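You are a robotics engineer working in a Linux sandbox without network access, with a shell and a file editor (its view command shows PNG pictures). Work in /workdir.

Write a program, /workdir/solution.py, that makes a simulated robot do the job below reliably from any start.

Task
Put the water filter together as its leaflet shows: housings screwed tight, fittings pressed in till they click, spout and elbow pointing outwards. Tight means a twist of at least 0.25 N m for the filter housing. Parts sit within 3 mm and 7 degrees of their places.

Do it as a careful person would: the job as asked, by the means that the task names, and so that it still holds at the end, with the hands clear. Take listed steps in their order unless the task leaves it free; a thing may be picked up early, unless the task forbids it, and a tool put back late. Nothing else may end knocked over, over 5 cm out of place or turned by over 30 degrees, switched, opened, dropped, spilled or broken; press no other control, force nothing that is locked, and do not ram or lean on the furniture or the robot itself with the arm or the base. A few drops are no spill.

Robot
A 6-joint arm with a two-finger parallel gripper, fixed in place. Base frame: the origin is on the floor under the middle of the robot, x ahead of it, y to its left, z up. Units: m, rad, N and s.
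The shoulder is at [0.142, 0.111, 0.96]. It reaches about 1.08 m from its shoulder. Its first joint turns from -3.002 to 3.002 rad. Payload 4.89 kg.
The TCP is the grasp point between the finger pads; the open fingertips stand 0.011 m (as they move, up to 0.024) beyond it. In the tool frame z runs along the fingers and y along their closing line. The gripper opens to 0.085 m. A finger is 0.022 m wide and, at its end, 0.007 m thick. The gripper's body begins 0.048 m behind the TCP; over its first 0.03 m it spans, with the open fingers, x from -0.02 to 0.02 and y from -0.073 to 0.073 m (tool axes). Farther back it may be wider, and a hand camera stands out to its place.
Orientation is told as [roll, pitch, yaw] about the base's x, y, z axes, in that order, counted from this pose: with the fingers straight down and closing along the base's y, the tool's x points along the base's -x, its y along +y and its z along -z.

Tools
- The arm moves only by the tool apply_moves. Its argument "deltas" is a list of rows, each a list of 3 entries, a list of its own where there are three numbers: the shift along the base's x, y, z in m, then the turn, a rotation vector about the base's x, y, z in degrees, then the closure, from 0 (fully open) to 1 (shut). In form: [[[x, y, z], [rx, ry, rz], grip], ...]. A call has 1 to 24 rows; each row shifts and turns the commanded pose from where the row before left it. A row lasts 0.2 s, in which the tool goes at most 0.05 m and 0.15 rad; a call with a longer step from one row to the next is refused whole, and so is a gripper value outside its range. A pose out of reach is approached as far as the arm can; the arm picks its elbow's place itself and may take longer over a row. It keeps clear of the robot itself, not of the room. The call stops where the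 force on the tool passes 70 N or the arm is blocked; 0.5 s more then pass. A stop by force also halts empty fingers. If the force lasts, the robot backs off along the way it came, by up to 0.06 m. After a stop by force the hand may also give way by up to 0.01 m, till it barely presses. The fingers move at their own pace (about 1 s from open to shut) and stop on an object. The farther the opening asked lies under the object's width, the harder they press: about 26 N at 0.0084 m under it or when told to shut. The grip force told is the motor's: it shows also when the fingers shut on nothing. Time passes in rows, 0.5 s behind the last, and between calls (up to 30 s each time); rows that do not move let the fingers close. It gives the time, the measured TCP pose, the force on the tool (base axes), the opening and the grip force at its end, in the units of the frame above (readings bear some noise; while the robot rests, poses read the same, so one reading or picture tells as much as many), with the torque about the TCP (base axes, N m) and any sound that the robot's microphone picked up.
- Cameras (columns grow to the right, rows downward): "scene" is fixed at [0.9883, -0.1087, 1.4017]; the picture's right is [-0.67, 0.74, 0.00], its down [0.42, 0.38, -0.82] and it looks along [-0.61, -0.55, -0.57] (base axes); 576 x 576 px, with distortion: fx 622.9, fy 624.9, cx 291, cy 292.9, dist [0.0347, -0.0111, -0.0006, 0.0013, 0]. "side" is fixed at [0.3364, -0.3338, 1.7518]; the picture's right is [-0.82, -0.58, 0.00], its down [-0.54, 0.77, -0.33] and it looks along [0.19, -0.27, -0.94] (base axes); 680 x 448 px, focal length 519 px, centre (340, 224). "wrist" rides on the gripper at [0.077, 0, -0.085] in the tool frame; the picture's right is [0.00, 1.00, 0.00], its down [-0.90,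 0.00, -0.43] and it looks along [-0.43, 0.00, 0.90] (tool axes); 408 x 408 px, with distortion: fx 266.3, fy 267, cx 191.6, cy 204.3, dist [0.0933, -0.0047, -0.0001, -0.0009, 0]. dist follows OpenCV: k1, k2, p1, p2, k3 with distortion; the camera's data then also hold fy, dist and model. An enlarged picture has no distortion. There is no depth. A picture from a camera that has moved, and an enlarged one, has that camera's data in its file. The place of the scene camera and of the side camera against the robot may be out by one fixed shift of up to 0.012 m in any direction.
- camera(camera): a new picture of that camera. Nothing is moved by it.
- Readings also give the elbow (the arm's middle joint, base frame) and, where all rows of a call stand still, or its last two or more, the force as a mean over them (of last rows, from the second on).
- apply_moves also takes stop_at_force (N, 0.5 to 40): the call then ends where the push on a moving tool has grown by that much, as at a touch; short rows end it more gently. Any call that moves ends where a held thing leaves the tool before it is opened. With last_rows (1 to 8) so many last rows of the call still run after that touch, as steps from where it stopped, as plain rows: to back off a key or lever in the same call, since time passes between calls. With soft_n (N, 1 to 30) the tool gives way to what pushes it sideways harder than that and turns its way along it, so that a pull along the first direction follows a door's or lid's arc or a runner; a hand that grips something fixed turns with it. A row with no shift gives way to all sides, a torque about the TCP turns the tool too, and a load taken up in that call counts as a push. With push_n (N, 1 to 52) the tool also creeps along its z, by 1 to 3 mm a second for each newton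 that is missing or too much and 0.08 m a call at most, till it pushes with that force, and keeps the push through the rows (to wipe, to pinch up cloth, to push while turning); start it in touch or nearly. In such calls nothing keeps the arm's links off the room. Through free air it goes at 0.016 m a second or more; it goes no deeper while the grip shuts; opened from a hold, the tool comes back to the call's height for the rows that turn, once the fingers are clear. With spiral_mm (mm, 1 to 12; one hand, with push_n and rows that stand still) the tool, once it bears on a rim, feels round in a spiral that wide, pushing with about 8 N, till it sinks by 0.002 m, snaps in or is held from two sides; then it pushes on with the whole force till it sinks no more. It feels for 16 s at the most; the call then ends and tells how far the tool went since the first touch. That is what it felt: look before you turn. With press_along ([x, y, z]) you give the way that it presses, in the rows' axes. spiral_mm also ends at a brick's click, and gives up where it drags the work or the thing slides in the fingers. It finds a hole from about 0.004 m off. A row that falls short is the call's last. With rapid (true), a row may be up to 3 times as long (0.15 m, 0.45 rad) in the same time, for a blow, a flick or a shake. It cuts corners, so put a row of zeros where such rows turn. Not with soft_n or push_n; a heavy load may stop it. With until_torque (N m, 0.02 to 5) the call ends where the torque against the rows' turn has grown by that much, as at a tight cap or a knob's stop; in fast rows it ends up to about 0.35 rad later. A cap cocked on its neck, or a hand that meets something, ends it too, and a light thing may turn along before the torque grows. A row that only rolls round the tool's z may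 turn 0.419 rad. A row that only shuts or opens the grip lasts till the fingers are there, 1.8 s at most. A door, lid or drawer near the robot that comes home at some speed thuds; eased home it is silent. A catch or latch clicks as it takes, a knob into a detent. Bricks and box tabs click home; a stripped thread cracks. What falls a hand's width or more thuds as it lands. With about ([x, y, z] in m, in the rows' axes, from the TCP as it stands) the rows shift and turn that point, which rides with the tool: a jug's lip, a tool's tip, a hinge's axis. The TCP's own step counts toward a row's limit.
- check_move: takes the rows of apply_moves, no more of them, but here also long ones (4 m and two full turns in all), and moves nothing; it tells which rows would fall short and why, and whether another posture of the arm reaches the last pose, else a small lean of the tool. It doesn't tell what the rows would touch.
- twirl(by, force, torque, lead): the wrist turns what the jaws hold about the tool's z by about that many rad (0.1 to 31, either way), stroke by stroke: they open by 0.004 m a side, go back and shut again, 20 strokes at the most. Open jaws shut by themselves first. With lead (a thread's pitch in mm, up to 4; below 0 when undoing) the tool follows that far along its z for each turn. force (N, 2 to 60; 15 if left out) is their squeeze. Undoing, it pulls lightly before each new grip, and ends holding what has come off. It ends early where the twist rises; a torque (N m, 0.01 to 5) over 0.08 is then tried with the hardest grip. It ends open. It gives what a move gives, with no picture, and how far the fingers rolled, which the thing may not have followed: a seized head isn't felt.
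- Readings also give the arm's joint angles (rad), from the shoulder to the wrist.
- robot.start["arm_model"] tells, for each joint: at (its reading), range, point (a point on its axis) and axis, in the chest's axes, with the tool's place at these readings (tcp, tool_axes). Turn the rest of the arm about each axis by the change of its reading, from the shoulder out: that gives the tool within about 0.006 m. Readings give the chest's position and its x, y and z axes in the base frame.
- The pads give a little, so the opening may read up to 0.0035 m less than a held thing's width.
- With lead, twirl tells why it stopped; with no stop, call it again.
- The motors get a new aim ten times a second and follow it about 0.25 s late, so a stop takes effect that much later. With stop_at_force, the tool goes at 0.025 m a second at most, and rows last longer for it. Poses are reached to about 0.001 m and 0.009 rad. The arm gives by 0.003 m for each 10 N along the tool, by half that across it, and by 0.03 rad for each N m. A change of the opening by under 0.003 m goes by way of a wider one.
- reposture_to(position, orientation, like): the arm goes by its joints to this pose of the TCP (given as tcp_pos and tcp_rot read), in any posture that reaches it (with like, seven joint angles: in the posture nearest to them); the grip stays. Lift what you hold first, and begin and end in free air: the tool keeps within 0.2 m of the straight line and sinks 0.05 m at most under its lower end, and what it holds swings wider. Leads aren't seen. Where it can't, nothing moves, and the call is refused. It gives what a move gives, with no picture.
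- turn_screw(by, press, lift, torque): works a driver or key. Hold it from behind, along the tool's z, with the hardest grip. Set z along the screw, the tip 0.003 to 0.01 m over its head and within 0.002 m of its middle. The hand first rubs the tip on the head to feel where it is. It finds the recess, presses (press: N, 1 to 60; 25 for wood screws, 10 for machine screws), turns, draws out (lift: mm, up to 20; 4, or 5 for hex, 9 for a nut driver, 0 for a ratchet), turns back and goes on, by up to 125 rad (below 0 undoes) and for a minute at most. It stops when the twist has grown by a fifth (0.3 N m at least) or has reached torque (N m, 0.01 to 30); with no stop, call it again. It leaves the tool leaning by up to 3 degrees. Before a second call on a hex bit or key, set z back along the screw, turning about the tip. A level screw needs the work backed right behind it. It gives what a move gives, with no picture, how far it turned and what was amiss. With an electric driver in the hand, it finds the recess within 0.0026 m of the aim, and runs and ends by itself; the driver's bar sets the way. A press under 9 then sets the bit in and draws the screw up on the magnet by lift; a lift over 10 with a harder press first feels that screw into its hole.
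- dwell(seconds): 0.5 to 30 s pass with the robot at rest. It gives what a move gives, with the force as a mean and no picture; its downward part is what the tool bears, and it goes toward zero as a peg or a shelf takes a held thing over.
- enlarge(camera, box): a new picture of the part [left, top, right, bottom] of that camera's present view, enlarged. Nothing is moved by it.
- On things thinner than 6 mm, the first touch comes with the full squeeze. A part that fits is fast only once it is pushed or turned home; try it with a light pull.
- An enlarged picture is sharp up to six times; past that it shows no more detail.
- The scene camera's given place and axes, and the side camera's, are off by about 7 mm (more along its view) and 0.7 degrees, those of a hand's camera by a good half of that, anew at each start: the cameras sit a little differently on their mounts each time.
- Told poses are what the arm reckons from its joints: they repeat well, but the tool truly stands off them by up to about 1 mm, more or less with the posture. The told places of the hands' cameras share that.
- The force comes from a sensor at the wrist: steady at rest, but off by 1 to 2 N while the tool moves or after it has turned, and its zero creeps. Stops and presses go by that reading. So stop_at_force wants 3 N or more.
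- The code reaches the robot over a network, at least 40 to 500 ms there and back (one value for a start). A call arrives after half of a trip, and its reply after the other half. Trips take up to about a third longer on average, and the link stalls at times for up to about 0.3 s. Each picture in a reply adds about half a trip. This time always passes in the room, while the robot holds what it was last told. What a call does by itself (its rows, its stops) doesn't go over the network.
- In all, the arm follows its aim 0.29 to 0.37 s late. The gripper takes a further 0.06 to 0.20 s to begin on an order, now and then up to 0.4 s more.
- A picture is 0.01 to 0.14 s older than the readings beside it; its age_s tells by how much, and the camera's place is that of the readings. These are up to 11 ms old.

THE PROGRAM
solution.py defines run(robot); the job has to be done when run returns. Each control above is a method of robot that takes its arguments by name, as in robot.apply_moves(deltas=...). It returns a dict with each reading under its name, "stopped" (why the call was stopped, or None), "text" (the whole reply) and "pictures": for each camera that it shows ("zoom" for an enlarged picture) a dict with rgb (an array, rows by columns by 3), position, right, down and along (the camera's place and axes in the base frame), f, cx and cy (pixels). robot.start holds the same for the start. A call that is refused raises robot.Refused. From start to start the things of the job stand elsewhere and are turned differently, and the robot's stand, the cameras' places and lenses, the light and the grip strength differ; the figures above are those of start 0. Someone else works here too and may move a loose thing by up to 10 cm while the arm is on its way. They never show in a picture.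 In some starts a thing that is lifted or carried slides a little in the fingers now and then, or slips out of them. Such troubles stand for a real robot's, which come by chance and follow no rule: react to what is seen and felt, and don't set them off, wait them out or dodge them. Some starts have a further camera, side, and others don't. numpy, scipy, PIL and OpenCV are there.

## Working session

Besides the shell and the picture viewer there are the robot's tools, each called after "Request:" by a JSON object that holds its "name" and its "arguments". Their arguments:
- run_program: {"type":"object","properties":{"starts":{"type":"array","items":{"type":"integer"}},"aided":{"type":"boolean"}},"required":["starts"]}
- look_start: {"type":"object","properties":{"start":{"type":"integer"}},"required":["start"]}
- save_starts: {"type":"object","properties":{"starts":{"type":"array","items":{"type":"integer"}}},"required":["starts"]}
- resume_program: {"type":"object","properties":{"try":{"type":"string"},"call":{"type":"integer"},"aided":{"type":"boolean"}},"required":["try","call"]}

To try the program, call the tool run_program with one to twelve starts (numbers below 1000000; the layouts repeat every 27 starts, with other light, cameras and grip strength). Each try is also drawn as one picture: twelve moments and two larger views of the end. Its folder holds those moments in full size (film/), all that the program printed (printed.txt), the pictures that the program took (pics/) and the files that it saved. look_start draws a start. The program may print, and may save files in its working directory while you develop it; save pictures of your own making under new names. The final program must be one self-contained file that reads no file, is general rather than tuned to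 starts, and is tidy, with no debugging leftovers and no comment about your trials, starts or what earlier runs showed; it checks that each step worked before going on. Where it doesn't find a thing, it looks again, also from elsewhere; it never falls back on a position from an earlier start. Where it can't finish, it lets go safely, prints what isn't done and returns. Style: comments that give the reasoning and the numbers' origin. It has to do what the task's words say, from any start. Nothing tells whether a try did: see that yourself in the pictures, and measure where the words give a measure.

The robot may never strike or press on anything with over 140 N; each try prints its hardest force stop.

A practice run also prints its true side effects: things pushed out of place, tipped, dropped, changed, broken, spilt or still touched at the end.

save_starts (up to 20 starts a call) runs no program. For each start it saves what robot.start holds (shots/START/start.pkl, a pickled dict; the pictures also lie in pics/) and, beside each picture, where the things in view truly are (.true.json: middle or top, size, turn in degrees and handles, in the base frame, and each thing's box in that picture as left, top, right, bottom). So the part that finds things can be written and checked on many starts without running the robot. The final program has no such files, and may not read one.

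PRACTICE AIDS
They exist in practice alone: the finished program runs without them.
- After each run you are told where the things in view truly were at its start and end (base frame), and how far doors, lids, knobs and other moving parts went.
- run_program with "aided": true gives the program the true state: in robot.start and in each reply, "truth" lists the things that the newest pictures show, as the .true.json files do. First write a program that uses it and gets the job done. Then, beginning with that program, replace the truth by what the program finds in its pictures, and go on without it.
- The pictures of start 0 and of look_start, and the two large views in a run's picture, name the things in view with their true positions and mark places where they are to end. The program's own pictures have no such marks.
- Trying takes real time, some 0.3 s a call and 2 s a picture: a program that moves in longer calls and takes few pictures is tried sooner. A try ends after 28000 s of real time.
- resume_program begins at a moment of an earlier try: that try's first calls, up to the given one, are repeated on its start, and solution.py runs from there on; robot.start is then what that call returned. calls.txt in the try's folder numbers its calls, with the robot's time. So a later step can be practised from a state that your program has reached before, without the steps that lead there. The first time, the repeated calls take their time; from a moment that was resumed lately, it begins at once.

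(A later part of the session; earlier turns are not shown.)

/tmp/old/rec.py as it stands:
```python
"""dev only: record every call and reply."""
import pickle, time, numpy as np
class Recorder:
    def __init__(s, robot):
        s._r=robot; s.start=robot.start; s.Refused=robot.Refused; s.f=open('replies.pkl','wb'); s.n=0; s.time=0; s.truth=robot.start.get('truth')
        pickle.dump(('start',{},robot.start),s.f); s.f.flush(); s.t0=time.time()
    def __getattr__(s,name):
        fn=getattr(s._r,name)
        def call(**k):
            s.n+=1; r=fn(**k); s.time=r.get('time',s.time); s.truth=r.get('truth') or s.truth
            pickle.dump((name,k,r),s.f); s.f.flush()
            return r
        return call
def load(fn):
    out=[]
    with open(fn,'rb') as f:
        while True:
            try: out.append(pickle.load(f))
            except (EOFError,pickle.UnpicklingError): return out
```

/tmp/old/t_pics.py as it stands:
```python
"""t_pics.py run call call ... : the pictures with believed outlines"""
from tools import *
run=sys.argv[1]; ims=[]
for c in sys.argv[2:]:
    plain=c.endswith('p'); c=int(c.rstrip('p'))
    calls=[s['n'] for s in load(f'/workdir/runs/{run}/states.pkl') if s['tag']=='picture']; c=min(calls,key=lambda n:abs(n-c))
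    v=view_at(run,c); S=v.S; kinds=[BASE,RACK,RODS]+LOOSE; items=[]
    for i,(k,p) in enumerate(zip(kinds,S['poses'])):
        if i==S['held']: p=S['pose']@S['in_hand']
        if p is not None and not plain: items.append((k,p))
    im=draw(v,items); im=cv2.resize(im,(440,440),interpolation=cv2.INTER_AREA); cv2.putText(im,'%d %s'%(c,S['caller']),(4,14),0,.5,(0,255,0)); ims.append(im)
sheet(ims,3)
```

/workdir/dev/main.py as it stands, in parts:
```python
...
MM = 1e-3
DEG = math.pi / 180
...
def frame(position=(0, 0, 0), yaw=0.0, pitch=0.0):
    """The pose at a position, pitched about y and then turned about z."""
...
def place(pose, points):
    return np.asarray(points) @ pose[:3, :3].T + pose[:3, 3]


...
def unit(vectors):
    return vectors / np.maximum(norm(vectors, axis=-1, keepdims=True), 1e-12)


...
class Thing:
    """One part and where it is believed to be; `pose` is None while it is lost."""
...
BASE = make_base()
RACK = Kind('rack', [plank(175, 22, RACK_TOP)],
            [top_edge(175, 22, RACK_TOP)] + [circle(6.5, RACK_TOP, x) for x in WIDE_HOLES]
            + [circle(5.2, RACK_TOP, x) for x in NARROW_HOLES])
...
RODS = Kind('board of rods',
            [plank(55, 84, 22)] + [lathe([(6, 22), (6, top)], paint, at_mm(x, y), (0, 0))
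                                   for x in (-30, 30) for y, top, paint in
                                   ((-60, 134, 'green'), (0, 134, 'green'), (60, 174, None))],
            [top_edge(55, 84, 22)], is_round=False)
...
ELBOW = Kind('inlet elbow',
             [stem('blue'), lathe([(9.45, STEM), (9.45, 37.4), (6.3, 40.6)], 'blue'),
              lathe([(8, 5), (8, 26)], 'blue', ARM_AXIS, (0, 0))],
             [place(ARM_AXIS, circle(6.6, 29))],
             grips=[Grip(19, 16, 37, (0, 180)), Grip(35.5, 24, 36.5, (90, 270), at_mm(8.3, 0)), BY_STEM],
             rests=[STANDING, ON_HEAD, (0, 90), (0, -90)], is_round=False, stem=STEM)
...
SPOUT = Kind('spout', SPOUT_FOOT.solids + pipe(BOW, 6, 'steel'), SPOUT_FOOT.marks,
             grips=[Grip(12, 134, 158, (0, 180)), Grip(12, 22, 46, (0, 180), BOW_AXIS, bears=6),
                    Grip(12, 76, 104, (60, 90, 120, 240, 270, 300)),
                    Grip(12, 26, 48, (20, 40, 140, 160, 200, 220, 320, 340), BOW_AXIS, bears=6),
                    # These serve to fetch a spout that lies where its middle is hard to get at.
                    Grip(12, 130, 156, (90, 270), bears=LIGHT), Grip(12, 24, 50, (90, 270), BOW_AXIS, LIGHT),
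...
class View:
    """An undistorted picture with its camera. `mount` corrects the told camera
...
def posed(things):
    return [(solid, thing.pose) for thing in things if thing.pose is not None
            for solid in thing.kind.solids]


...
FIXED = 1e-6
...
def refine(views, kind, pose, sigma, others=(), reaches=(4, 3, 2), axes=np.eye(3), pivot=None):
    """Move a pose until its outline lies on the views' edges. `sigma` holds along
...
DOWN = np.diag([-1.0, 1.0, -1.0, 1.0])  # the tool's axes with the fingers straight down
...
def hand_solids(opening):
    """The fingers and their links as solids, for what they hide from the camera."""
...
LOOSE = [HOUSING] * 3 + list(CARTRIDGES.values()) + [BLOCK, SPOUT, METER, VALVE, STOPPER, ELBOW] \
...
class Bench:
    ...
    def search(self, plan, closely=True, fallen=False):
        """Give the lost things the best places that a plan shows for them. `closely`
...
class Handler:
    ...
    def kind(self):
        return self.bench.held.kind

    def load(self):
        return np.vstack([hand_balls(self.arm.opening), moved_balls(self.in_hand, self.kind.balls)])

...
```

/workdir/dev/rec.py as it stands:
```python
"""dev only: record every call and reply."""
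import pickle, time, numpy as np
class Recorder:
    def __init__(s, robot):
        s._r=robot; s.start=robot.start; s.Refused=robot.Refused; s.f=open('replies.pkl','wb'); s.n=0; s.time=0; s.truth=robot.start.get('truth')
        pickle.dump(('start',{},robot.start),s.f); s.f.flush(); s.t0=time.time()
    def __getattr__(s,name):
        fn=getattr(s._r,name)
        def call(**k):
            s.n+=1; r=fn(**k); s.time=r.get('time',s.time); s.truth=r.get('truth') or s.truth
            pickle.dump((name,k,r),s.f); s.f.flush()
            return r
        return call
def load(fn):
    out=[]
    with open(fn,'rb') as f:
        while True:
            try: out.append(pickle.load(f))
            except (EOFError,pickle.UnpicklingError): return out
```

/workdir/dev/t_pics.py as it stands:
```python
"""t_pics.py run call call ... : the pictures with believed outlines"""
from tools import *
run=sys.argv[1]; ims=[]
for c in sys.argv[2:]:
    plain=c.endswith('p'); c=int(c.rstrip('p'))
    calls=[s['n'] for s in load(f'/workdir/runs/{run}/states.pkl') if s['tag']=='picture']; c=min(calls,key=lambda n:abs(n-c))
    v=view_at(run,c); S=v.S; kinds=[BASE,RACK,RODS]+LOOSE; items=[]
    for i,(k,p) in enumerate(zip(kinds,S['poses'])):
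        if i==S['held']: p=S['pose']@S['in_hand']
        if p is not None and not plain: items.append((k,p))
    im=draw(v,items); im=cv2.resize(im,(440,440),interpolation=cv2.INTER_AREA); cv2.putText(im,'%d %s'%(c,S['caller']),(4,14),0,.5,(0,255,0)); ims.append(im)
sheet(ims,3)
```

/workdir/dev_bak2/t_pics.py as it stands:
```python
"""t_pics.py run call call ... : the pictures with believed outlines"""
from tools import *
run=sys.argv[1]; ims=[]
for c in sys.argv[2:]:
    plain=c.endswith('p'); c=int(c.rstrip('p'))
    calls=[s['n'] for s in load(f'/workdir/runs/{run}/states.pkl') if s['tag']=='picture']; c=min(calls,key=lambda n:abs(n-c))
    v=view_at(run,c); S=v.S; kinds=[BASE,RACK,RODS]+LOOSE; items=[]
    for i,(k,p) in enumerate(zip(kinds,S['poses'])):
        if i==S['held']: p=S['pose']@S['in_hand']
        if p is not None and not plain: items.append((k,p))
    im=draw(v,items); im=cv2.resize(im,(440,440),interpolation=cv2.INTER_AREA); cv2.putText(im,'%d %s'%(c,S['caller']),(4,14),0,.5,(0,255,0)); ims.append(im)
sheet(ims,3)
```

Request:
{"name": "run_program", "arguments": {"starts": [71,81,82,83,84,85,86,87], "aided": true}}

```text
start 71: the program ran to its end; ended at 1413 s after 592 calls; force stops 0; side effects: none; picture: runs/036_start71/film.png
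truly, at the start (base frame, m): filter base middle [0.537, 0.482, 0.771], turned -92.0 degrees; housing seal middle [0.701, 0.501, 0.743], turned 80.0 degrees; sediment cartridge middle [0.658, 0.705, 0.789], turned -119.0 degrees; cartridge bung middle [0.392, 0.695, 0.749], turned -52.0 degrees; housing seal middle [0.67, 0.407, 0.743], turned -76.0 degrees; carbon cartridge middle [0.53, 0.72, 0.789], turned -151.0 degrees; cartridge bung middle [0.602, 0.747, 0.749], turned 80.0 degrees; housing seal middle [0.705, 0.28, 0.743], turned -76.0 degrees; mineral cartridge middle [0.559, 0.657, 0.789], turned 174.0 degrees; cartridge bung middle [0.383, 0.647, 0.749], turned -151.0 degrees; filter housing middle [0.466, 0.157, 0.809], turned 117.0 degrees; filter housing middle [0.549, 0.285, 0.809], turned -80.0 degrees; filter housing middle [0.574, 0.186, 0.809], turned 135.0 degrees; inlet elbow middle [0.387, 0.199, 0.749], turned -79.0 degrees; pressure meter middle [0.33, 0.567, 0.76], turned 139.0 degrees; flush stopper middle [0.466, 0.27, 0.756], turned -68.0 degrees
truly, at the end (base frame, m): filter base middle [0.537, 0.482, 0.771], turned -93.0 degrees; housing seal middle [0.568, 0.568, 0.771], turned 93.0 degrees; sediment cartridge middle [0.568, 0.569, 0.837], turned -118.0 degrees; cartridge bung middle [0.568, 0.568, 0.886], turned -69.0 degrees; housing seal middle [0.56, 0.393, 0.771], turned -78.0 degrees; carbon cartridge middle [0.564, 0.481, 0.837], turned 178.0 degrees; cartridge bung middle [0.559, 0.392, 0.886], turned 58.0 degrees; housing seal middle [0.564, 0.48, 0.771], turned -67.0 degrees; mineral cartridge middle [0.559, 0.393, 0.837], turned 154.0 degrees; cartridge bung middle [0.564, 0.481, 0.886], turned 137.0 degrees; filter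 housing middle [0.559, 0.392, 0.844], turned 132.0 degrees; filter housing middle [0.564, 0.48, 0.844], turned -77.0 degrees; filter housing middle [0.568, 0.568, 0.844], turned 167.0 degrees; inlet elbow middle [0.503, 0.602, 0.79], turned -94.0 degrees; pressure meter middle [0.5, 0.539, 0.789], turned 68.0 degrees; flush stopper middle [0.497, 0.484, 0.785], turned -89.0 degrees
The filter is assembled.
sim 1413 real 1165

start 81: the program ran to its end; ended at 1345 s after 601 calls; force stops 0; side effects: none; picture: runs/036_start81/film.png
truly, at the start (base frame, m): filter base middle [0.462, -0.661, 0.771], turned 1.0 degrees; housing seal middle [0.439, -0.829, 0.743], turned -57.0 degrees; sediment cartridge middle [0.626, -0.461, 0.789], turned -9.0 degrees; cartridge bung middle [0.538, -0.524, 0.749], turned 61.0 degrees; housing seal middle [0.35, -0.812, 0.743], turned -27.0 degrees; carbon cartridge middle [0.674, -0.726, 0.789], turned 112.0 degrees; cartridge bung middle [0.485, -0.821, 0.749], turned 136.0 degrees; housing seal middle [0.216, -0.825, 0.743], turned -139.0 degrees; mineral cartridge middle [0.733, -0.547, 0.789], turned -125.0 degrees; cartridge bung middle [0.297, -0.646, 0.749], turned -169.0 degrees; filter housing middle [0.135, -0.508, 0.809], turned -10.0 degrees; filter housing middle [0.204, -0.644, 0.809], turned 75.0 degrees; filter housing middle [0.226, -0.728, 0.809], turned -9.0 degrees; inlet elbow middle [0.639, -0.595, 0.749], turned -80.0 degrees; pressure meter middle [0.264, -0.56, 0.76], turned -112.0 degrees; flush stopper middle [0.287, -0.812, 0.756], turned 102.0 degrees
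truly, at the end (base frame, m): filter base middle [0.461, -0.661, 0.771], turned 0.0 degrees; housing seal middle [0.549, -0.633, 0.771], turned -96.0 degrees; sediment cartridge middle [0.374, -0.635, 0.837], turned -36.0 degrees; cartridge bung middle [0.374, -0.635, 0.886], turned 71.0 degrees; housing seal middle [0.373, -0.635, 0.771], turned -56.0 degrees; carbon cartridge middle [0.461, -0.635, 0.837], turned 88.0 degrees; cartridge bung middle [0.549, -0.633, 0.886], turned 87.0 degrees; housing seal middle [0.461, -0.634, 0.771], turned -166.0 degrees; mineral cartridge middle [0.549, -0.633, 0.837], turned -142.0 degrees; cartridge bung middle [0.462, -0.635, 0.886], turned 163.0 degrees; filter housing middle [0.549, -0.633, 0.844], turned 26.0 degrees; filter housing middle [0.461, -0.634, 0.844], turned 95.0 degrees; filter housing middle [0.373, -0.635, 0.844], turned -10.0 degrees; inlet elbow middle [0.343, -0.702, 0.79], turned 1.0 degrees; pressure meter middle [0.407, -0.701, 0.789], turned 25.0 degrees; flush stopper middle [0.462, -0.701, 0.785], turned -90.0 degrees
The filter is assembled.
sim 1344 real 1146

start 82: the program ran to its end; ended at 1207 s after 550 calls; force stops 0; side effects: none; picture: runs/036_start82/film.png
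truly, at the start (base frame, m): filter base middle [0.559, 0.507, 0.771], turned -88.0 degrees; housing seal middle [0.691, 0.583, 0.743], turned 170.0 degrees; sediment cartridge middle [0.523, 0.686, 0.789], turned 107.0 degrees; cartridge bung middle [0.55, 0.755, 0.749], turned -71.0 degrees; housing seal middle [0.701, 0.493, 0.743], turned 93.0 degrees; carbon cartridge middle [0.6, 0.698, 0.789], turned -174.0 degrees; cartridge bung middle [0.36, 0.742, 0.749], turned 150.0 degrees; housing seal middle [0.722, 0.338, 0.743], turned 175.0 degrees; mineral cartridge middle [0.425, 0.744, 0.789], turned 176.0 degrees; cartridge bung middle [0.677, 0.421, 0.749], turned -85.0 degrees; filter housing middle [0.476, 0.283, 0.809], turned -66.0 degrees; filter housing middle [0.38, 0.253, 0.809], turned -97.0 degrees; filter housing middle [0.623, 0.298, 0.809], turned -113.0 degrees; inlet elbow middle [0.34, 0.593, 0.749], turned 121.0 degrees; pressure meter middle [0.451, 0.356, 0.76], turned 15.0 degrees; flush stopper middle [0.334, 0.41, 0.756], turned 116.0 degrees
truly, at the end (base frame, m): filter base middle [0.559, 0.506, 0.771], turned -89.0 degrees; housing seal middle [0.585, 0.507, 0.771], turned 163.0 degrees; sediment cartridge middle [0.584, 0.595, 0.837], turned 93.0 degrees; cartridge bung middle [0.588, 0.418, 0.886], turned -92.0 degrees; housing seal middle [0.584, 0.594, 0.771], turned 95.0 degrees; carbon cartridge middle [0.586, 0.507, 0.837], turned 175.0 degrees; cartridge bung middle [0.583, 0.595, 0.886], turned 122.0 degrees; housing seal middle [0.587, 0.419, 0.771], turned -129.0 degrees; mineral cartridge middle [0.588, 0.419, 0.837], turned 152.0 degrees; cartridge bung middle [0.586, 0.506, 0.886], turned -94.0 degrees; filter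 housing middle [0.588, 0.419, 0.844], turned -63.0 degrees; filter housing middle [0.586, 0.507, 0.844], turned -95.0 degrees; filter housing middle [0.584, 0.595, 0.844], turned -101.0 degrees; inlet elbow middle [0.516, 0.623, 0.79], turned -89.0 degrees; pressure meter middle [0.518, 0.56, 0.789], turned -23.0 degrees; flush stopper middle [0.519, 0.505, 0.785], turned 83.0 degrees
The filter is assembled.
sim 1207 real 1026

start 83: the program ran to its end; ended at 1181 s after 545 calls; force stops 0; side effects: none; picture: runs/036_start83/film.png
truly, at the start (base frame, m): filter base middle [0.445, -0.65, 0.771], turned 180.0 degrees; housing seal middle [0.505, -0.831, 0.743], turned 113.0 degrees; sediment cartridge middle [0.63, -0.716, 0.789], turned 53.0 degrees; cartridge bung middle [0.721, -0.69, 0.749], turned 65.0 degrees; housing seal middle [0.402, -0.795, 0.743], turned 16.0 degrees; carbon cartridge middle [0.685, -0.549, 0.789], turned -131.0 degrees; cartridge bung middle [0.405, -0.436, 0.749], turned 126.0 degrees; housing seal middle [0.251, -0.833, 0.743], turned 87.0 degrees; mineral cartridge middle [0.698, -0.468, 0.789], turned -160.0 degrees; cartridge bung middle [0.491, -0.553, 0.749], turned 27.0 degrees; filter housing middle [0.2, -0.485, 0.809], turned -174.0 degrees; filter housing middle [0.219, -0.586, 0.809], turned -69.0 degrees; filter housing middle [0.171, -0.69, 0.809], turned -3.0 degrees; inlet elbow middle [0.243, -0.732, 0.749], turned -24.0 degrees; pressure meter middle [0.302, -0.766, 0.76], turned 37.0 degrees; flush stopper middle [0.604, -0.462, 0.763], turned 151.0 degrees
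truly, at the end (base frame, m): filter base middle [0.445, -0.65, 0.771], turned 180.0 degrees; housing seal middle [0.357, -0.677, 0.771], turned 99.0 degrees; sediment cartridge middle [0.533, -0.678, 0.837], turned 54.0 degrees; cartridge bung middle [0.356, -0.678, 0.886], turned 33.0 degrees; housing seal middle [0.533, -0.677, 0.771], turned 30.0 degrees; carbon cartridge middle [0.445, -0.678, 0.837], turned -163.0 degrees; cartridge bung middle [0.533, -0.677, 0.886], turned 157.0 degrees; housing seal middle [0.445, -0.677, 0.771], turned 103.0 degrees; mineral cartridge middle [0.357, -0.677, 0.837], turned 171.0 degrees; cartridge bung middle [0.445, -0.677, 0.886], turned 42.0 degrees; filter housing middle [0.357, -0.677, 0.844], turned -163.0 degrees; filter housing middle [0.445, -0.677, 0.844], turned -45.0 degrees; filter housing middle [0.533, -0.677, 0.844], turned 16.0 degrees; inlet elbow middle [0.563, -0.611, 0.79], turned 178.0 degrees; pressure meter middle [0.5, -0.61, 0.789], turned -100.0 degrees; flush stopper middle [0.445, -0.61, 0.785], turned 157.0 degrees
The filter is assembled.
sim 1181 real 1002

start 84: the program ran to its end; ended at 1455 s after 590 calls; force stops 0; side effects: none; picture: runs/036_start84/film.png
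truly, at the start (base frame, m): filter base middle [0.441, -0.571, 0.771], turned 1.0 degrees; housing seal middle [0.508, -0.767, 0.743], turned 73.0 degrees; sediment cartridge middle [0.713, -0.677, 0.789], turned -43.0 degrees; cartridge bung middle [0.54, -0.704, 0.749], turned -6.0 degrees; housing seal middle [0.423, -0.745, 0.743], turned 178.0 degrees; carbon cartridge middle [0.665, -0.575, 0.789], turned -129.0 degrees; cartridge bung middle [0.492, -0.7, 0.749], turned -58.0 degrees; housing seal middle [0.637, -0.67, 0.743], turned 86.0 degrees; mineral cartridge middle [0.669, -0.476, 0.789], turned 130.0 degrees; cartridge bung middle [0.427, -0.73, 0.749], turned -12.0 degrees; filter housing middle [0.24, -0.515, 0.809], turned -180.0 degrees; filter housing middle [0.237, -0.611, 0.809], turned 7.0 degrees; filter housing middle [0.261, -0.769, 0.809], turned 150.0 degrees; inlet elbow middle [0.586, -0.392, 0.749], turned 37.0 degrees; pressure meter middle [0.7, -0.398, 0.76], turned 54.0 degrees; flush stopper middle [0.178, -0.627, 0.756], turned 95.0 degrees
truly, at the end (base frame, m): filter base middle [0.441, -0.569, 0.771], turned 1.0 degrees; housing seal middle [0.352, -0.544, 0.771], turned 73.0 degrees; sediment cartridge middle [0.352, -0.544, 0.837], turned -57.0 degrees; cartridge bung middle [0.352, -0.544, 0.886], turned -40.0 degrees; housing seal middle [0.528, -0.541, 0.771], turned -167.0 degrees; carbon cartridge middle [0.44, -0.543, 0.837], turned -150.0 degrees; cartridge bung middle [0.44, -0.543, 0.886], turned -71.0 degrees; housing seal middle [0.44, -0.542, 0.771], turned 59.0 degrees; mineral cartridge middle [0.529, -0.541, 0.837], turned 113.0 degrees; cartridge bung middle [0.529, -0.542, 0.886], turned 4.0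 degrees; filter housing middle [0.352, -0.544, 0.844], turned -179.0 degrees; filter housing middle [0.44, -0.542, 0.844], turned 26.0 degrees; filter housing middle [0.528, -0.541, 0.844], turned 164.0 degrees; inlet elbow middle [0.323, -0.611, 0.79], turned -1.0 degrees; pressure meter middle [0.386, -0.61, 0.789], turned 161.0 degrees; flush stopper middle [0.441, -0.609, 0.785], turned -86.0 degrees
The filter is assembled.
sim 1455 real 1174

start 85: the program ran to its end; ended at 1362 s after 598 calls; force stops 0; side effects: none; picture: runs/036_start85/film.png
truly, at the start (base frame, m): filter base middle [0.55, 0.495, 0.771], turned -90.0 degrees; housing seal middle [0.699, 0.631, 0.743], turned -100.0 degrees; sediment cartridge middle [0.403, 0.805, 0.789], turned 66.0 degrees; cartridge bung middle [0.439, 0.536, 0.749], turned -100.0 degrees; housing seal middle [0.715, 0.492, 0.743], turned 126.0 degrees; carbon cartridge middle [0.588, 0.674, 0.789], turned 171.0 degrees; cartridge bung middle [0.687, 0.525, 0.749], turned 77.0 degrees; housing seal middle [0.688, 0.371, 0.743], turned 24.0 degrees; mineral cartridge middle [0.516, 0.716, 0.789], turned 125.0 degrees; cartridge bung middle [0.352, 0.714, 0.749], turned 10.0 degrees; filter housing middle [0.407, 0.271, 0.809], turned 93.0 degrees; filter housing middle [0.57, 0.27, 0.809], turned -84.0 degrees; filter housing middle [0.711, 0.28, 0.809], turned 74.0 degrees; inlet elbow middle [0.338, 0.645, 0.749], turned -142.0 degrees; pressure meter middle [0.453, 0.712, 0.76], turned -4.0 degrees; flush stopper middle [0.447, 0.476, 0.756], turned -31.0 degrees
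truly, at the end (base frame, m): filter base middle [0.55, 0.495, 0.771], turned -90.0 degrees; housing seal middle [0.576, 0.407, 0.771], turned -155.0 degrees; sediment cartridge middle [0.578, 0.584, 0.837], turned 54.0 degrees; cartridge bung middle [0.577, 0.407, 0.886], turned -65.0 degrees; housing seal middle [0.577, 0.495, 0.771], turned 171.0 degrees; carbon cartridge middle [0.577, 0.496, 0.837], turned 159.0 degrees; cartridge bung middle [0.578, 0.496, 0.886], turned 57.0 degrees; housing seal middle [0.578, 0.583, 0.771], turned 9.0 degrees; mineral cartridge middle [0.577, 0.407, 0.837], turned 112.0 degrees; cartridge bung middle [0.578, 0.583, 0.886], turned -10.0 degrees; filter housing middle [0.577, 0.495, 0.844], turned 133.0 degrees; filter housing middle [0.577, 0.407, 0.844], turned -77.0 degrees; filter housing middle [0.577, 0.583, 0.844], turned 98.0 degrees; inlet elbow middle [0.51, 0.614, 0.79], turned -89.0 degrees; pressure meter middle [0.51, 0.55, 0.789], turned -82.0 degrees; flush stopper middle [0.51, 0.495, 0.785], turned -36.0 degrees
housing: stopped in row 7: the held thing left the tool; the commanded pose is now the measured one
The filter is assembled.
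sim 1362 real 1121

start 86: the program ran to its end; ended at 1368 s after 612 calls; force stops 0; side effects: none; picture: runs/036_start86/film.png
truly, at the start (base frame, m): filter base middle [0.559, 0.439, 0.771], turned 88.0 degrees; housing seal middle [0.714, 0.549, 0.743], turned 115.0 degrees; sediment cartridge middle [0.612, 0.621, 0.789], turned 122.0 degrees; cartridge bung middle [0.634, 0.682, 0.749], turned 73.0 degrees; housing seal middle [0.706, 0.434, 0.743], turned -106.0 degrees; carbon cartridge middle [0.482, 0.612, 0.789], turned -177.0 degrees; cartridge bung middle [0.719, 0.434, 0.749], turned -98.0 degrees; housing seal middle [0.697, 0.35, 0.743], turned -165.0 degrees; mineral cartridge middle [0.511, 0.738, 0.789], turned -102.0 degrees; cartridge bung middle [0.452, 0.458, 0.749], turned 8.0 degrees; filter housing middle [0.515, 0.245, 0.809], turned -112.0 degrees; filter housing middle [0.612, 0.223, 0.809], turned 156.0 degrees; filter housing middle [0.728, 0.233, 0.809], turned -173.0 degrees; inlet elbow middle [0.451, 0.389, 0.749], turned 148.0 degrees; pressure meter middle [0.398, 0.199, 0.76], turned 118.0 degrees; flush stopper middle [0.444, 0.289, 0.756], turned -118.0 degrees
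truly, at the end (base frame, m): filter base middle [0.559, 0.439, 0.771], turned 87.0 degrees; housing seal middle [0.537, 0.528, 0.771], turned 81.0 degrees; sediment cartridge middle [0.527, 0.354, 0.837], turned 41.0 degrees; cartridge bung middle [0.532, 0.441, 0.886], turned 32.0 degrees; housing seal middle [0.532, 0.44, 0.771], turned -82.0 degrees; carbon cartridge middle [0.532, 0.441, 0.837], turned 162.0 degrees; cartridge bung middle [0.538, 0.529, 0.886], turned -108.0 degrees; housing seal middle [0.527, 0.353, 0.771], turned -168.0 degrees; mineral cartridge middle [0.537, 0.529, 0.837], turned -105.0 degrees; cartridge bung middle [0.527, 0.353, 0.886], turned 7.0 degrees; filter housing middle [0.527, 0.353, 0.844], turned -118.0 degrees; filter housing middle [0.537, 0.529, 0.844], turned 176.0 degrees; filter housing middle [0.532, 0.441, 0.844], turned -165.0 degrees; inlet elbow middle [0.592, 0.319, 0.79], turned 87.0 degrees; pressure meter middle [0.596, 0.382, 0.789], turned -22.0 degrees; flush stopper middle [0.599, 0.437, 0.785], turned 56.0 degrees
The filter is assembled.
sim 1368 real 1159

start 87: the program ran to its end; ended at 2095 s after 1136 calls; force stops 0; side effects: none; picture: runs/036_start87/film.png
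truly, at the start (base frame, m): filter base middle [0.486, -0.603, 0.771], turned -179.0 degrees; housing seal middle [0.491, -0.751, 0.743], turned -113.0 degrees; sediment cartridge middle [0.526, -0.497, 0.789], turned -94.0 degrees; cartridge bung middle [0.502, -0.383, 0.749], turned 31.0 degrees; housing seal middle [0.398, -0.743, 0.743], turned 140.0 degrees; carbon cartridge middle [0.772, -0.776, 0.789], turned -39.0 degrees; cartridge bung middle [0.627, -0.438, 0.761], turned -102.0 degrees; housing seal middle [0.258, -0.77, 0.743], turned -60.0 degrees; mineral cartridge middle [0.752, -0.517, 0.789], turned 120.0 degrees; cartridge bung middle [0.361, -0.407, 0.749], turned -77.0 degrees; filter housing middle [0.28, -0.558, 0.809], turned 179.0 degrees; filter housing middle [0.218, -0.65, 0.809], turned 163.0 degrees; filter housing middle [0.173, -0.466, 0.809], turned -160.0 degrees; inlet elbow middle [0.688, -0.479, 0.749], turned 124.0 degrees; pressure meter middle [0.303, -0.684, 0.76], turned -33.0 degrees; flush stopper middle [0.297, -0.504, 0.756], turned -169.0 degrees
truly, at the end (base frame, m): filter base middle [0.487, -0.602, 0.771], turned -179.0 degrees; housing seal middle [0.487, -0.629, 0.771], turned -112.0 degrees; sediment cartridge middle [0.575, -0.629, 0.837], turned -97.0 degrees; cartridge bung middle [0.575, -0.629, 0.886], turned 58.0 degrees; housing seal middle [0.574, -0.628, 0.771], turned 156.0 degrees; carbon cartridge middle [0.487, -0.629, 0.837], turned -54.0 degrees; cartridge bung middle [0.398, -0.631, 0.886], turned -93.0 degrees; housing seal middle [0.399, -0.63, 0.771], turned -30.0 degrees; mineral cartridge middle [0.399, -0.631, 0.837], turned 90.0 degrees; cartridge bung middle [0.487, -0.629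, 0.886], turned -43.0 degrees; filter housing middle [0.575, -0.628, 0.844], turned -177.0 degrees; filter housing middle [0.487, -0.629, 0.844], turned -173.0 degrees; filter housing middle [0.399, -0.63, 0.844], turned -136.0 degrees; inlet elbow middle [0.192, 0.034, 0.054], turned -6.0 degrees; pressure meter middle [0.541, -0.562, 0.789], turned -38.0 degrees; flush stopper middle [0.486, -0.562, 0.785], turned 167.0 degrees
valve: stopped in row 11: the held thing left the tool; the commanded pose is now the measured one
inlet elbow: the fingers are empty
inlet elbow: it is nowhere to be seen
inlet elbow: it is nowhere to be seen
inlet elbow: it is nowhere to be seen
inlet elbow: it is nowhere to be seen
Not done: inlet elbow
sim 2095 real 2007
```

```bash
cd /workdir/runs; n=$(grep "fingers are empty" 036_start87/log.txt | awk '{print $1}'); f(){ awk -v a=$2 -v b=$3 '$1>=a && $1<=b' $1/log.txt | sed 's/  */ /g' | cut -c1-170; echo; }; f 036_start87 $((n-50)) $((n+14)); grep -n "elbow" 036_start87/log.txt | head -3 | cut -c1-150
```

```text
 452 969 base best 0.68 [0.0 0.2] 0.0 err[-1.4 0.5 0.0] tilt 0/0
 456 978 study valve True best 0.81 moved[0.1 0.2 0.0]
 456 978 take valve cost 1.1 0,0,-15,0 lean 15,15 play 0.006 -> ('filter base', '[55.0 -40.0 29.0]')
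 464 991 hover [0.3 -0.5] open 26.9/27.0 settle [-0.6 -0.7 0.0] [0.0 -0.0 0.0] score 0.84 
 467 998 watch best 0.72 slid [0.1 -0.6 0.6] [-5.6 1.6 -1.0] open 26.9 
 468 998 sight [0.6 -0.0]
 470 1004 press 10 left [0.3 -1.8 -0.6] F [1.5 -1.8 0.1] ['snap']
 474 1009 sight [0.5 0.5]
 474 1009 inspect ok best 0.77 
 474 1009 MOUNT valve True real 899
 478 1017 study inlet elbow True best 0.81 moved[0.4 -0.9 0.0]err[-0.5 0.6 0.4] tilt 90/90
 478 1017 take inlet elbow cost 2.5 1,90,-60,0 lean 30,60 play 0.006 -> ('rack', '[52.0 0.0 6.8]')
 486 1037 hover [-0.6 0.4] open 35.5/35.5 settle [-0.2 0.0 0.0] [-0.1 0.1 0.1] score 0.78 err[-0.3 0.9 0.5] tilt 90/90
 490 1046 watch best 0.75 slid [-0.5 -1.7 0.0] [-3.3 0.6 -5.4] open 35.5 err[-1.1 -1.3 0.2] tilt 3/0
 491 1046 sight [-0.0 -2.1]
 493 1050 TROUBLE in press the fingers are empty

17:  62  100 INIT inlet elbow [687.1 -477.5 749.4]err[-0.9 1.5 0.4] tilt 90/90
179: 478 1017 study inlet elbow True best 0.81 moved[0.4 -0.9 0.0]err[-0.5 0.6 0.4] tilt 90/90
180: 478 1017 take inlet elbow cost 2.5 1,90,-60,0 lean 30,60 play 0.006 -> ('rack', '[52.0 0.0 6.8]')
```

```bash
cd /workdir/dev; python t_pics.py 036_start87 486 490 491 497 502 >/dev/null; cat > x.py <<'E'
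from tools import *
L=load('/workdir/runs/036_start87/replies.pkl')
for n in range(487,497):
    name,k,r=L[n]; T=[t for t in r.get('truth') or [] if 'elbow' in t['name']]
    print(n,name,len(k.get('deltas',[])),{a:b for a,b in k.items() if a not in('deltas','box','camera')},r.get('stopped'),r.get('heard'),r.get('opening'),np.round(r.get('tcp_pos',0),4),r.get('ft_force'),T and (T[0]['centre'],T[0]['tilt']))
    if n==493: print(np.round([x[0] for x in k['deltas']],4).sum(0),r['text'][:400])
E
python x.py
```

```text
487 apply_moves 4 {} None None 0.0355 [ 0.7031 -0.4672  0.7852] [-0.3, -0.4, -0.5] ([0.688, -0.479, 0.768], 90)
488 apply_moves 24 {} None None 0.0355 [ 0.3876 -0.4206  0.86  ] [-3.3, 7.3, 2.7] ([0.384, -0.437, 0.841], 0)
489 apply_moves 4 {} None None 0.0355 [ 0.3881 -0.4205  0.8186] [-3.6, 6.9, 2.9] ([0.384, -0.437, 0.799], 0)
490 enlarge 0 {} None None None 0 None ([0.384, -0.437, 0.799], 0)
491 enlarge 0 {} None None None 0 None ([0.384, -0.437, 0.8], 0)
492 apply_moves 6 {'stop_at_force': 6} None None 0.0355 [ 0.3865 -0.4215  0.8062] [0.2, 0.0, -0.3] ([0.384, -0.437, 0.786], 3)
493 apply_moves 24 {'stop_at_force': 6} stopped in row 9: the held thing left the tool; the commanded pose is now the measured one thud, thud 0.0257 [ 0.3866 -0.4216  0.7962] [0.2, -0.2, 0.2] ([0.178, 0.032, 0.054], 89)
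[ 0.      0.     -0.0322] time: 1050.1
tcp_pos: [0.3866, -0.4216, 0.7962]
tcp_rot: [-0.014, -0.986, -1.721]
ft_force: [0.2, -0.2, 0.2]
ft_torque: [0.06, -0.01, -0.01]
opening: 0.0257
finger_force: 0.1
joint angles: [-0.874, 0.817, 0.0, 2.272, 3.866, 2.257, 0.562]
elbow: [0.264, -0.2332, 1.251]
joints allow a turn about the tool's z of: [2.443, -3.491]
chest position: [0.0001, -0.0001, 0.9597]
chest axes: [[1.0, 0.0, 0.0], 
494 apply_moves 1 {} None None 0.0476 [ 0.3866 -0.4216  0.7962] [0.3, -0.1, 0.1] ([0.177, 0.031, 0.054], 90)
495 apply_moves 23 {} None None 0.0476 [ 0.2967 -0.4152  0.9258] [-2.7, -2.3, -1.1] ([0.177, 0.031, 0.054], 90)
496 enlarge 0 {} None None None 0 None ([0.177, 0.031, 0.054], 90)
```

View /workdir/m.png

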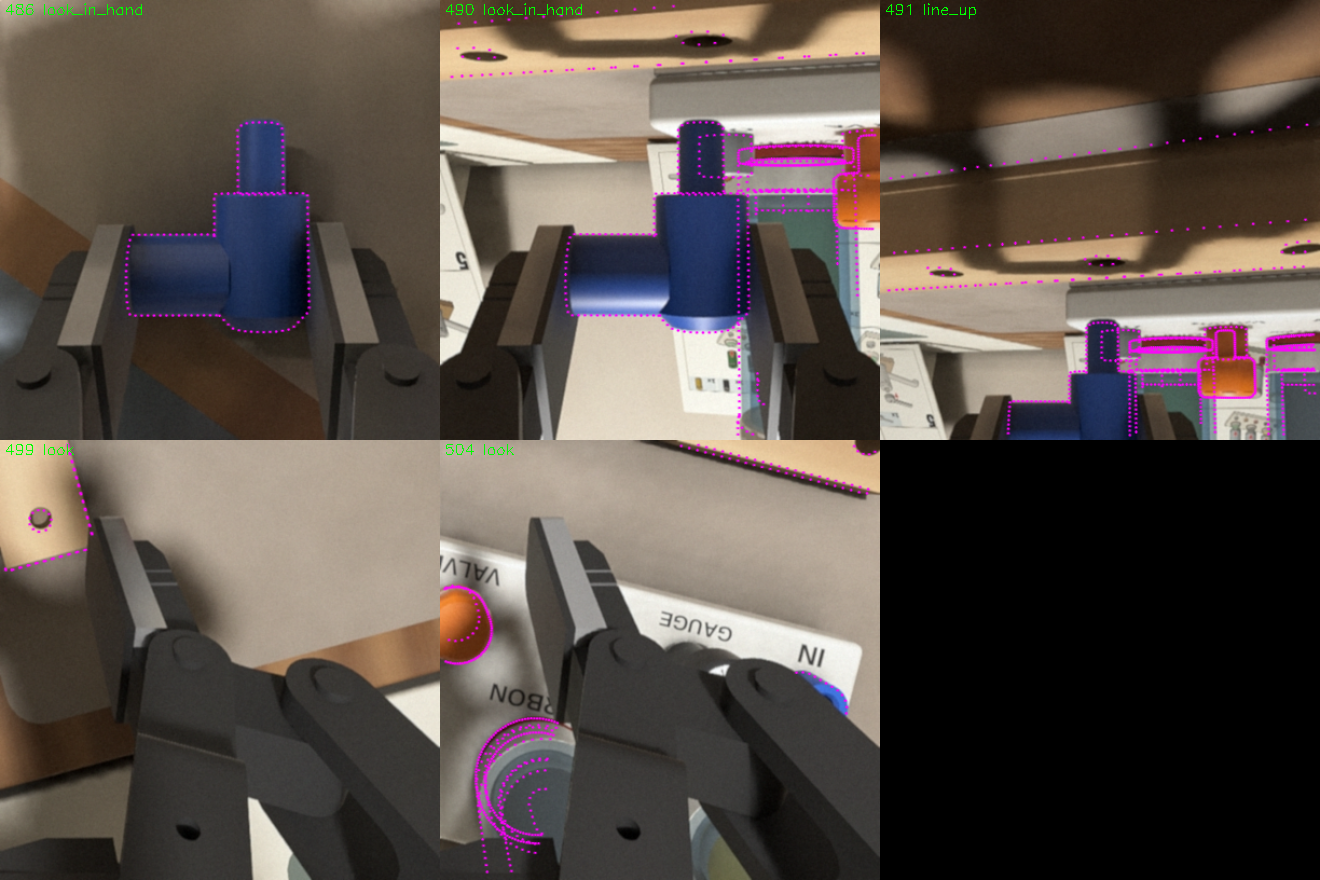

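```bash
cd /workdir/dev; cat > x.py <<'E'
import glob,re,numpy as np,collections
V=lambda s:np.array(s.split(),float)
rows=[]; firsts=collections.defaultdict(list)
for d in sorted(sum((glob.glob(f'/workdir/runs/{r}_start*') for r in '030 033 034 035 036'.split()),[])):
    cur=None
    for l in open(d+'/log.txt'):
        m=re.search(r" take (.*) cost [\d.]+ (\S+) lean (\d+),(\d+) .*-> (?:\('(.*)',|None)",l)
        if m: cur=dict(kind=m[1],fam=m[2],l0=int(m[3]),l1=int(m[4]),to=m[5],press=[],sight=[],slid=False,run=d[-11:]); firsts[(m[1].split()[-1],'shallow' if int(m[4])>44 else 'steep',(m[5] or '').split()[-1:] and m[5].split()[-1])if m[5] else 0].append(cur); continue
        if not cur: continue
        m=re.search(r'watch best ([\d.]+) slid \[(.*?)\] \[(.*?)\] open \S+ ?(?:err\[(.*?)\] tilt (\d+)/(\d+))?',l)
        if m and np.abs(V(m[2])).max()+np.abs(V(m[3])).max()>0:
            cur['slid']=True
            if m[4] and not cur['press']: rows.append((cur,V(m[2]),V(m[3]),V(m[4]),m[5],m[6],l.split()[0]))
        m=re.search(r'sight \[(.*?)\]',l)
        if m and not cur['press']: cur['sight']=V(m[1])
        m=re.search(r'press (\d+) left \[(.*?)\]',l)
        if m and int(m[1])<=10: cur['press'].append(V(m[2])[2])
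for k,c in firsts.items():
    c=[x for x in c if x['press']]
    if k and c:
        miss=lambda x:x['press'][0]>4
        print(k,len(c),'miss',sum(map(miss,c)),'| slid',sum(x['slid'] for x in c),'miss',sum(miss(x) for x in c if x['slid']),'| sight rms %.1f'%np.sqrt(np.mean([np.sum(np.square(x['sight'])) for x in c])))
small=[r for r in rows if np.linalg.norm(r[1])<2.5]
print(len(rows),'watch changes,',len(small),'small; xy err before/after',np.mean([np.linalg.norm((r[3]-r[1])[:2]) for r in small]).round(2),np.mean([np.linalg.norm(r[3][:2]) for r in small]).round(2))
for c,s,t,e,a,b,n in rows:
    if np.abs(t[:2]).max()>2: print(c['run'],n,c['kind'][-6:],c['fam'],c['l1'],s,t,e,a,b,np.round(c['press'][:3]))
E
python x.py
```

```text
('seal', 'steep', 'base') 120 miss 4 | slid 6 miss 3 | sight rms 0.3
('spout', 'steep', 'block') 11 miss 3 | slid 4 miss 2 | sight rms 1.0
('cartridge', 'steep', 'base') 116 miss 1 | slid 13 miss 1 | sight rms 0.3
('bung', 'steep', 'cartridge') 111 miss 0 | slid 32 miss 0 | sight rms 0.7
('bung', 'steep', 'rack') 1 miss 1 | slid 0 miss 0 | sight rms 0.3
('bung', 'shallow', 'cartridge') 6 miss 5 | slid 2 miss 2 | sight rms 1.9
('housing', 'steep', 'base') 114 miss 3 | slid 3 miss 1 | sight rms 0.7
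('meter', 'steep', 'base') 38 miss 0 | slid 3 miss 0 | sight rms 0.4
('stopper', 'steep', 'base') 34 miss 0 | slid 5 miss 0 | sight rms 0.5
('valve', 'steep', 'base') 35 miss 0 | slid 15 miss 0 | sight rms 0.4
('valve', 'steep', 'rack') 3 miss 0 | slid 3 miss 0 | sight rms 0.5
('spout', 'steep', 'rack') 9 miss 0 | slid 1 miss 0 | sight rms 0.6
('spout', 'steep', 'base') 34 miss 1 | slid 9 miss 1 | sight rms 0.5
('elbow', 'steep', 'rack') 5 miss 1 | slid 3 miss 1 | sight rms 1.0
('elbow', 'shallow', 'rack') 30 miss 2 | slid 25 miss 1 | sight rms 1.4
('elbow', 'steep', 'base') 35 miss 3 | slid 20 miss 2 | sight rms 0.8
('stopper', 'shallow', 'base') 4 miss 0 | slid 0 miss 0 | sight rms 0.5
('bung', 'shallow', 'rack') 1 miss 1 | slid 0 miss 0 | sight rms 0.7
('spout', 'shallow', 'base') 3 miss 0 | slid 2 miss 0 | sight rms 1.1
('valve', 'shallow', 'base') 3 miss 0 | slid 2 miss 0 | sight rms 0.8
('spout', 'shallow', 'rack') 2 miss 1 | slid 2 miss 1 | sight rms 1.9
('meter', 'shallow', 'rack') 1 miss 1 | slid 0 miss 0 | sight rms 1.2
('spout', 'shallow', 'block') 4 miss 0 | slid 1 miss 0 | sight rms 0.6
('cartridge', 'shallow', 'base') 1 miss 0 | slid 0 miss 0 | sight rms 0.7
('housing', 'shallow', 'base') 3 miss 3 | slid 1 miss 1 | sight rms 2.8
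122 watch changes, 100 small; xy err before/after 1.03 0.99
030_start59 641  elbow 1,270,-15,0 15 [ 0.3  0.1 -0.1] [-0.2 -3.4  0.8] [-0.5 -0.4 -0.1] 3 0 [-0.]
030_start60 469  elbow 1,90,-60,-4 60 [0.2 0.3 0.3] [ 2.2  0.4 -3.7] [-0.5 -0.5 -0.4] 2 5 []
030_start61 552  elbow 1,270,-15,0 15 [-0.2  1.3 -4.2] [ 6.3 -0.3  1.5] [-0.7 -3.1 -2.8] 7 1 [-2.]
030_start62 543  elbow 1,270,-15,0 15 [0.5 0.1 0.3] [-0.2 -3.3 -0.1] [ 0.6 -0.5 -0.1] 3 1 [-0.]
030_start64 574  elbow 1,270,60,0 60 [-0.3  0.2 -1.2] [0.7 2.8 3.1] [ 0.5 -0.5  2.9] 3 1 [3.]
030_start65 149 seal 0,0,-15,10 15 [-0.1  0.   0.4] [-2.4 -0.1 -1. ] [ 0.4  1.6 -1.4] 2 2 [17. 16. 17.]
030_start65 588  elbow 1,270,-15,0 15 [-0.2  0.  -0.2] [ 2.6  0.  -0. ] [ 0.8 -0.8 -0.8] 2 0 [-1.]
030_start66 535  elbow 1,270,-15,0 15 [-0.  -0.1 -0.2] [ 0.   2.5 -0.5] [-0.3  0.1 -0.6] 2 1 [-0.]
033_start23 544  elbow 1,270,60,0 60 [-0.5  0.3 -1.9] [1.5 2.3 3.1] [ 0.9 -0.2  1.1] 3 1 [2.]
033_start23 565  elbow 1,270,-15,0 15 [-0.1 -0.  -0.2] [ 2.3 -0.   0.5] [ 0.4 -1.3 -1.2] 2 1 [-1.]
033_start45 282 bung 0,0,38,-10 38 [-0.5  0.5 -4.7] [2.6 0.7 0.6] [-0.4  1.3 -5.1] 2 1 [-5.]
033_start45 511  elbow 1,270,-15,0 15 [-0.1  0.9 -2.3] [ 3.9 -0.2  0.4] [ 0.2 -2.5 -2.1] 4 2 [-1.]
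034_start47 260 bung 0,0,-120,-7 30 [ 0.  -0.1  0.9] [3.7 0.  0.8] [ 1.3  0.1 -0.1] 94 90 []
034_start47 557  elbow 1,270,-15,0 15 [ 0.1  0.8 -1. ] [ 3.4 -0.1  0.4] [ 0.8 -1.1 -1.4] 3 0 [-1.]
034_start48 587  elbow 1,270,-15,0 15 [-0.2  0.9 -3.6] [ 4.5 -0.1  0. ] [-0.7 -4.6 -3.8] 4 1 [ 9. -2. 12.]
034_start49 161  elbow 1,270,60,-10 60 [-0.1 -0.6 -6.3] [-4.2  4.  -7.4] [-1.2 -2.5 -6.3] 6 9 [-3.]
034_start51 156 seal 0,0,0,0 0 [0.2 0.1 0.3] [-2.  5. -1.] [ 1.1 -1.  -4.7] 5 1 [1.]
034_start51 476  elbow 1,90,-60,0 60 [-0.2  0.3  0.1] [ 2.1  0.7 -1.3] [ 0.4 -0.9  0.6] 2 1 [1.]
034_start68 269 bung 0,0,0,0 0 [ 0.1 -0.6 -0.2] [-6.5 -1.9  0.3] [ 0.8 -0.7 -0.8] 7 1 [-0.]
034_start69 575  elbow 1,270,-15,0 15 [-0.  -0.1 -0.2] [-0.2  2.4 -0.4] [ 0.3  0.4 -0.4] 2 0 [-1.]
034_start88 550  elbow 1,270,-15,0 15 [-0.1  0.1 -0.2] [ 2.5 -0.2  0.3] [ 0.1 -0.5 -0.5] 2 0 [-1.]
035_start72 75 seal 0,0,0,0 0 [ 0.  -0.1 -0.8] [ 4.5  2.8 -0.2] [-0.1  0.7 -4. ] 5 0 [5.]
035_start75 645  elbow 1,270,-15,0 15 [-0.1  0.9 -0.7] [ 3.7 -0.2  1. ] [-0.5 -1.2 -1.2] 4 0 [-1.]
036_start81 588  elbow 1,270,-15,0 15 [ 0.2 -0.5  0.1] [-3.8 -0.2  1. ] [ 1.2  0.1 -0.4] 4 0 [-0.]
036_start83 527  elbow 1,270,-15,0 15 [-0.1 -0.5 -0.3] [-2.7 -0.2  1.3] [-0.6 -2.6 -1.8] 3 2 [13.  1.]
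036_start84 577  elbow 1,270,-15,0 15 [ 0.2 -0.7  0.2] [-5.  -0.2  3.4] [ 0.3  0.5 -0.2] 5 1 [-0.]
036_start86 307 bung 0,0,-60,10 60 [0.3 0.3 0.4] [ 3.8 -3.9 -0.2] [ 0.1 -1.  -0.2] 5 1 [ 7. -0.]
036_start87 490  elbow 1,90,-60,0 60 [-0.5 -1.7  0. ] [-3.3  0.6 -5.4] [-1.1 -1.3  0.2] 3 0 []
```

```bash
cd /workdir/dev; cat > t_watch2.py <<'E'
"""collects in-hand watch cases and sight cases into cases.pkl"""
from tools import *
import glob,re
NAMES={'valve':'valve spindle','seal':'housing seal','bung':'cartridge bung','housing':'filter housing'}
kinds=[BASE,RACK,RODS]+LOOSE; W=[]; G=[]
for d in sorted(sum((glob.glob(f'/workdir/runs/{r}_start*') for r in sys.argv[2:]),[])):
    run=d.split('/')[-1]; SS=load(d+'/states.pkl'); L=load(d+'/replies.pkl'); P={s['n']:s for s in SS if s['tag']=='picture'}; cur=None
    for l in open(d+'/log.txt'):
        if not l.strip() or not l.split()[0].isdigit(): continue
        n=int(l.split()[0])
        m=re.search(r" take (.*) cost [\d.]+ (\S+) lean (\d+),(\d+) .*-> \('(.*)', '\[(.*)\]'",l)
        if m: cur=dict(run=run,lean=int(m[4]),to=m[5],off=np.array(m[6].split(),float)*MM,w=0,sight=None,done=False); continue
        if not cur: continue
        if ' hover ' in l: cur['taken']=P[n]['pose']
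        if 'TROUBLE' in l: cur=None; continue
        if ' watch ' in l and not cur['w']:
            cur['w']=1; S=P[n]; k=kinds[S['held']]; T=[t for t in L[n][2].get('truth') or [] if t['name']==NAMES.get(k.name,k.name)]
            c=place(S['pose']@S['in_hand'],k.centre)
            if T: W.append(dict(run=run,n=n,S=S,pic=L[n][2]['pictures']['zoom'],truth=min(T,key=lambda t:norm(c-t['centre'])),taken=cur['taken']))
        if ' sight ' in l and not cur['done']: cur['sight']=n
        m=re.search(r'press (\d+) left \[(.*?)\]',l)
        if m and cur['sight'] and not cur['done'] and float(m[2].split()[2])<2.5:
            cur['done']=True; s=cur['sight']; r=L[n][2]
            tool=frame(r['tcp_pos']); tool[:3,:3]=Rotation.from_euler('xyz',r['tcp_rot']).as_matrix()
            if cur['lean']>25: G.append(dict(cur,n=s,S=P[s],pic=L[s][2]['pictures']['zoom'],end=tool@DOWN))
pickle.dump((W,G),open(f'/tmp/cases{sys.argv[1]}.pkl','wb')); print(len(W),len(G))
E
export OMP_NUM_THREADS=1; python t_watch2.py a 030 033 034 & python t_watch2.py b 035 036; wait
cat > x.py <<'E'
from tools import *
kinds=[BASE,RACK,RODS]+LOOSE
G=sum((pickle.load(open(f'/tmp/cases{x}.pkl','rb'))[1] for x in 'ab'),[]); out=[]
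for g in G:
    S=g['S']; v=View(g['pic'],S['mount'],S['gains']); v.hand=[(s,S['pose']) for s in hand_solids(S['opening'])]
    things=[Thing(k,p) for k,p in zip(kinds,S['poses'])]; fx=[t for t in things if t.kind.name==g['to']][0]; k=kinds[S['held']]
    if k is SPOUT: continue
    others=posed([t for i,t in enumerate(things) if t is not fx and i!=S['held']]+[Thing(k,S['pose']@S['in_hand'])]); spot=g['off']; seat=place(fx.pose,spot)
    need=((g['end']@S['in_hand'])[:3,3]-seat)[:2]; away=unit((seat-v.eye)[:2]); el=math.asin(-unit(seat-v.eye)[2])/DEG
    row=[el,need@away*1e3]
    for sz in (FIXED,.5*MM,1*MM,1.5*MM):
        p=refine([v],fx.kind,fx.pose,(1.5*MM,1.5*MM,sz,FIXED,FIXED,.1*DEG),others,(8,5,3,2),pivot=spot); row.append(((place(p,spot)-seat)[:2]-need)@away*1e3)
    out.append(row)
    if el<45 and k is not ELBOW: print(g['run'],g['n'],k.name[-6:],g['to'][-5:],np.round(row,1))
out=np.array(out)
for lo,hi in ((0,30),(30,50),(50,91)):
    s=out[(out[:,0]>=lo)&(out[:,0]<hi)]; print(lo,hi,len(s),'rms none/fixed/.5/1/1.5',np.sqrt((s[:,1:]**2).mean(0)).round(2))
E
python x.py
```

```text
257 38
405 55
030_start59 309 bung ridge [14.6 -0.1 -0.4  1.7  1.7  1.8]
030_start59 530 valve  base [41.9 -0.9  0.7  0.9  1.2  1.3]
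030_start62 430 topper  base [28.5 -0.4  0.9  1.1  1.3  1.4]
033_start47 293 bung ridge [-1.7 -0.1  2.   2.1  2.1  2.1]
034_start47 281 bung ridge [-0.6  2.8 -0.4 -0.4 -0.4 -0.4]
034_start48 445 topper  base [30.3 -1.1  1.4  1.3  1.2  1.2]
034_start51 136  meter rack [34.8 -0.2  1.4 -0.4 -0.7 -0.8]
034_start51 290 bung ridge [36.  -0.  -0.2  1.   1.5  1.6]
034_start69 299 bung ridge [35.9 -1.2  0.4  1.9  2.5  2.6]
035_start70 442 valve  base [19.4 -1.6  0.5  0.6  0.6  0.6]
035_start72 202 tridge  base [26.5  1.8 -1.1 -1.6 -1.7 -1.8]
035_start74 344 bung ridge [2.9 1.3 0.4 0.2 0.2 0.2]
035_start75 504 topper  base [17.9  0.6 -0.6  0.2  0.3  0.3]
036_start81 292 bung ridge [-0.9  0.3  2.3  2.1  2.1  2.1]
036_start86 313 bung ridge [21.3  1.5 -2.   0.2  0.3  0.4]
0 30 18 rms none/fixed/.5/1/1.5 [1.65 1.45 1.88 2.   2.03]
30 50 10 rms none/fixed/.5/1/1.5 [1.37 1.36 1.53 1.81 1.88]
50 91 29 rms none/fixed/.5/1/1.5 [0.89 1.   0.98 0.95 0.87]
```

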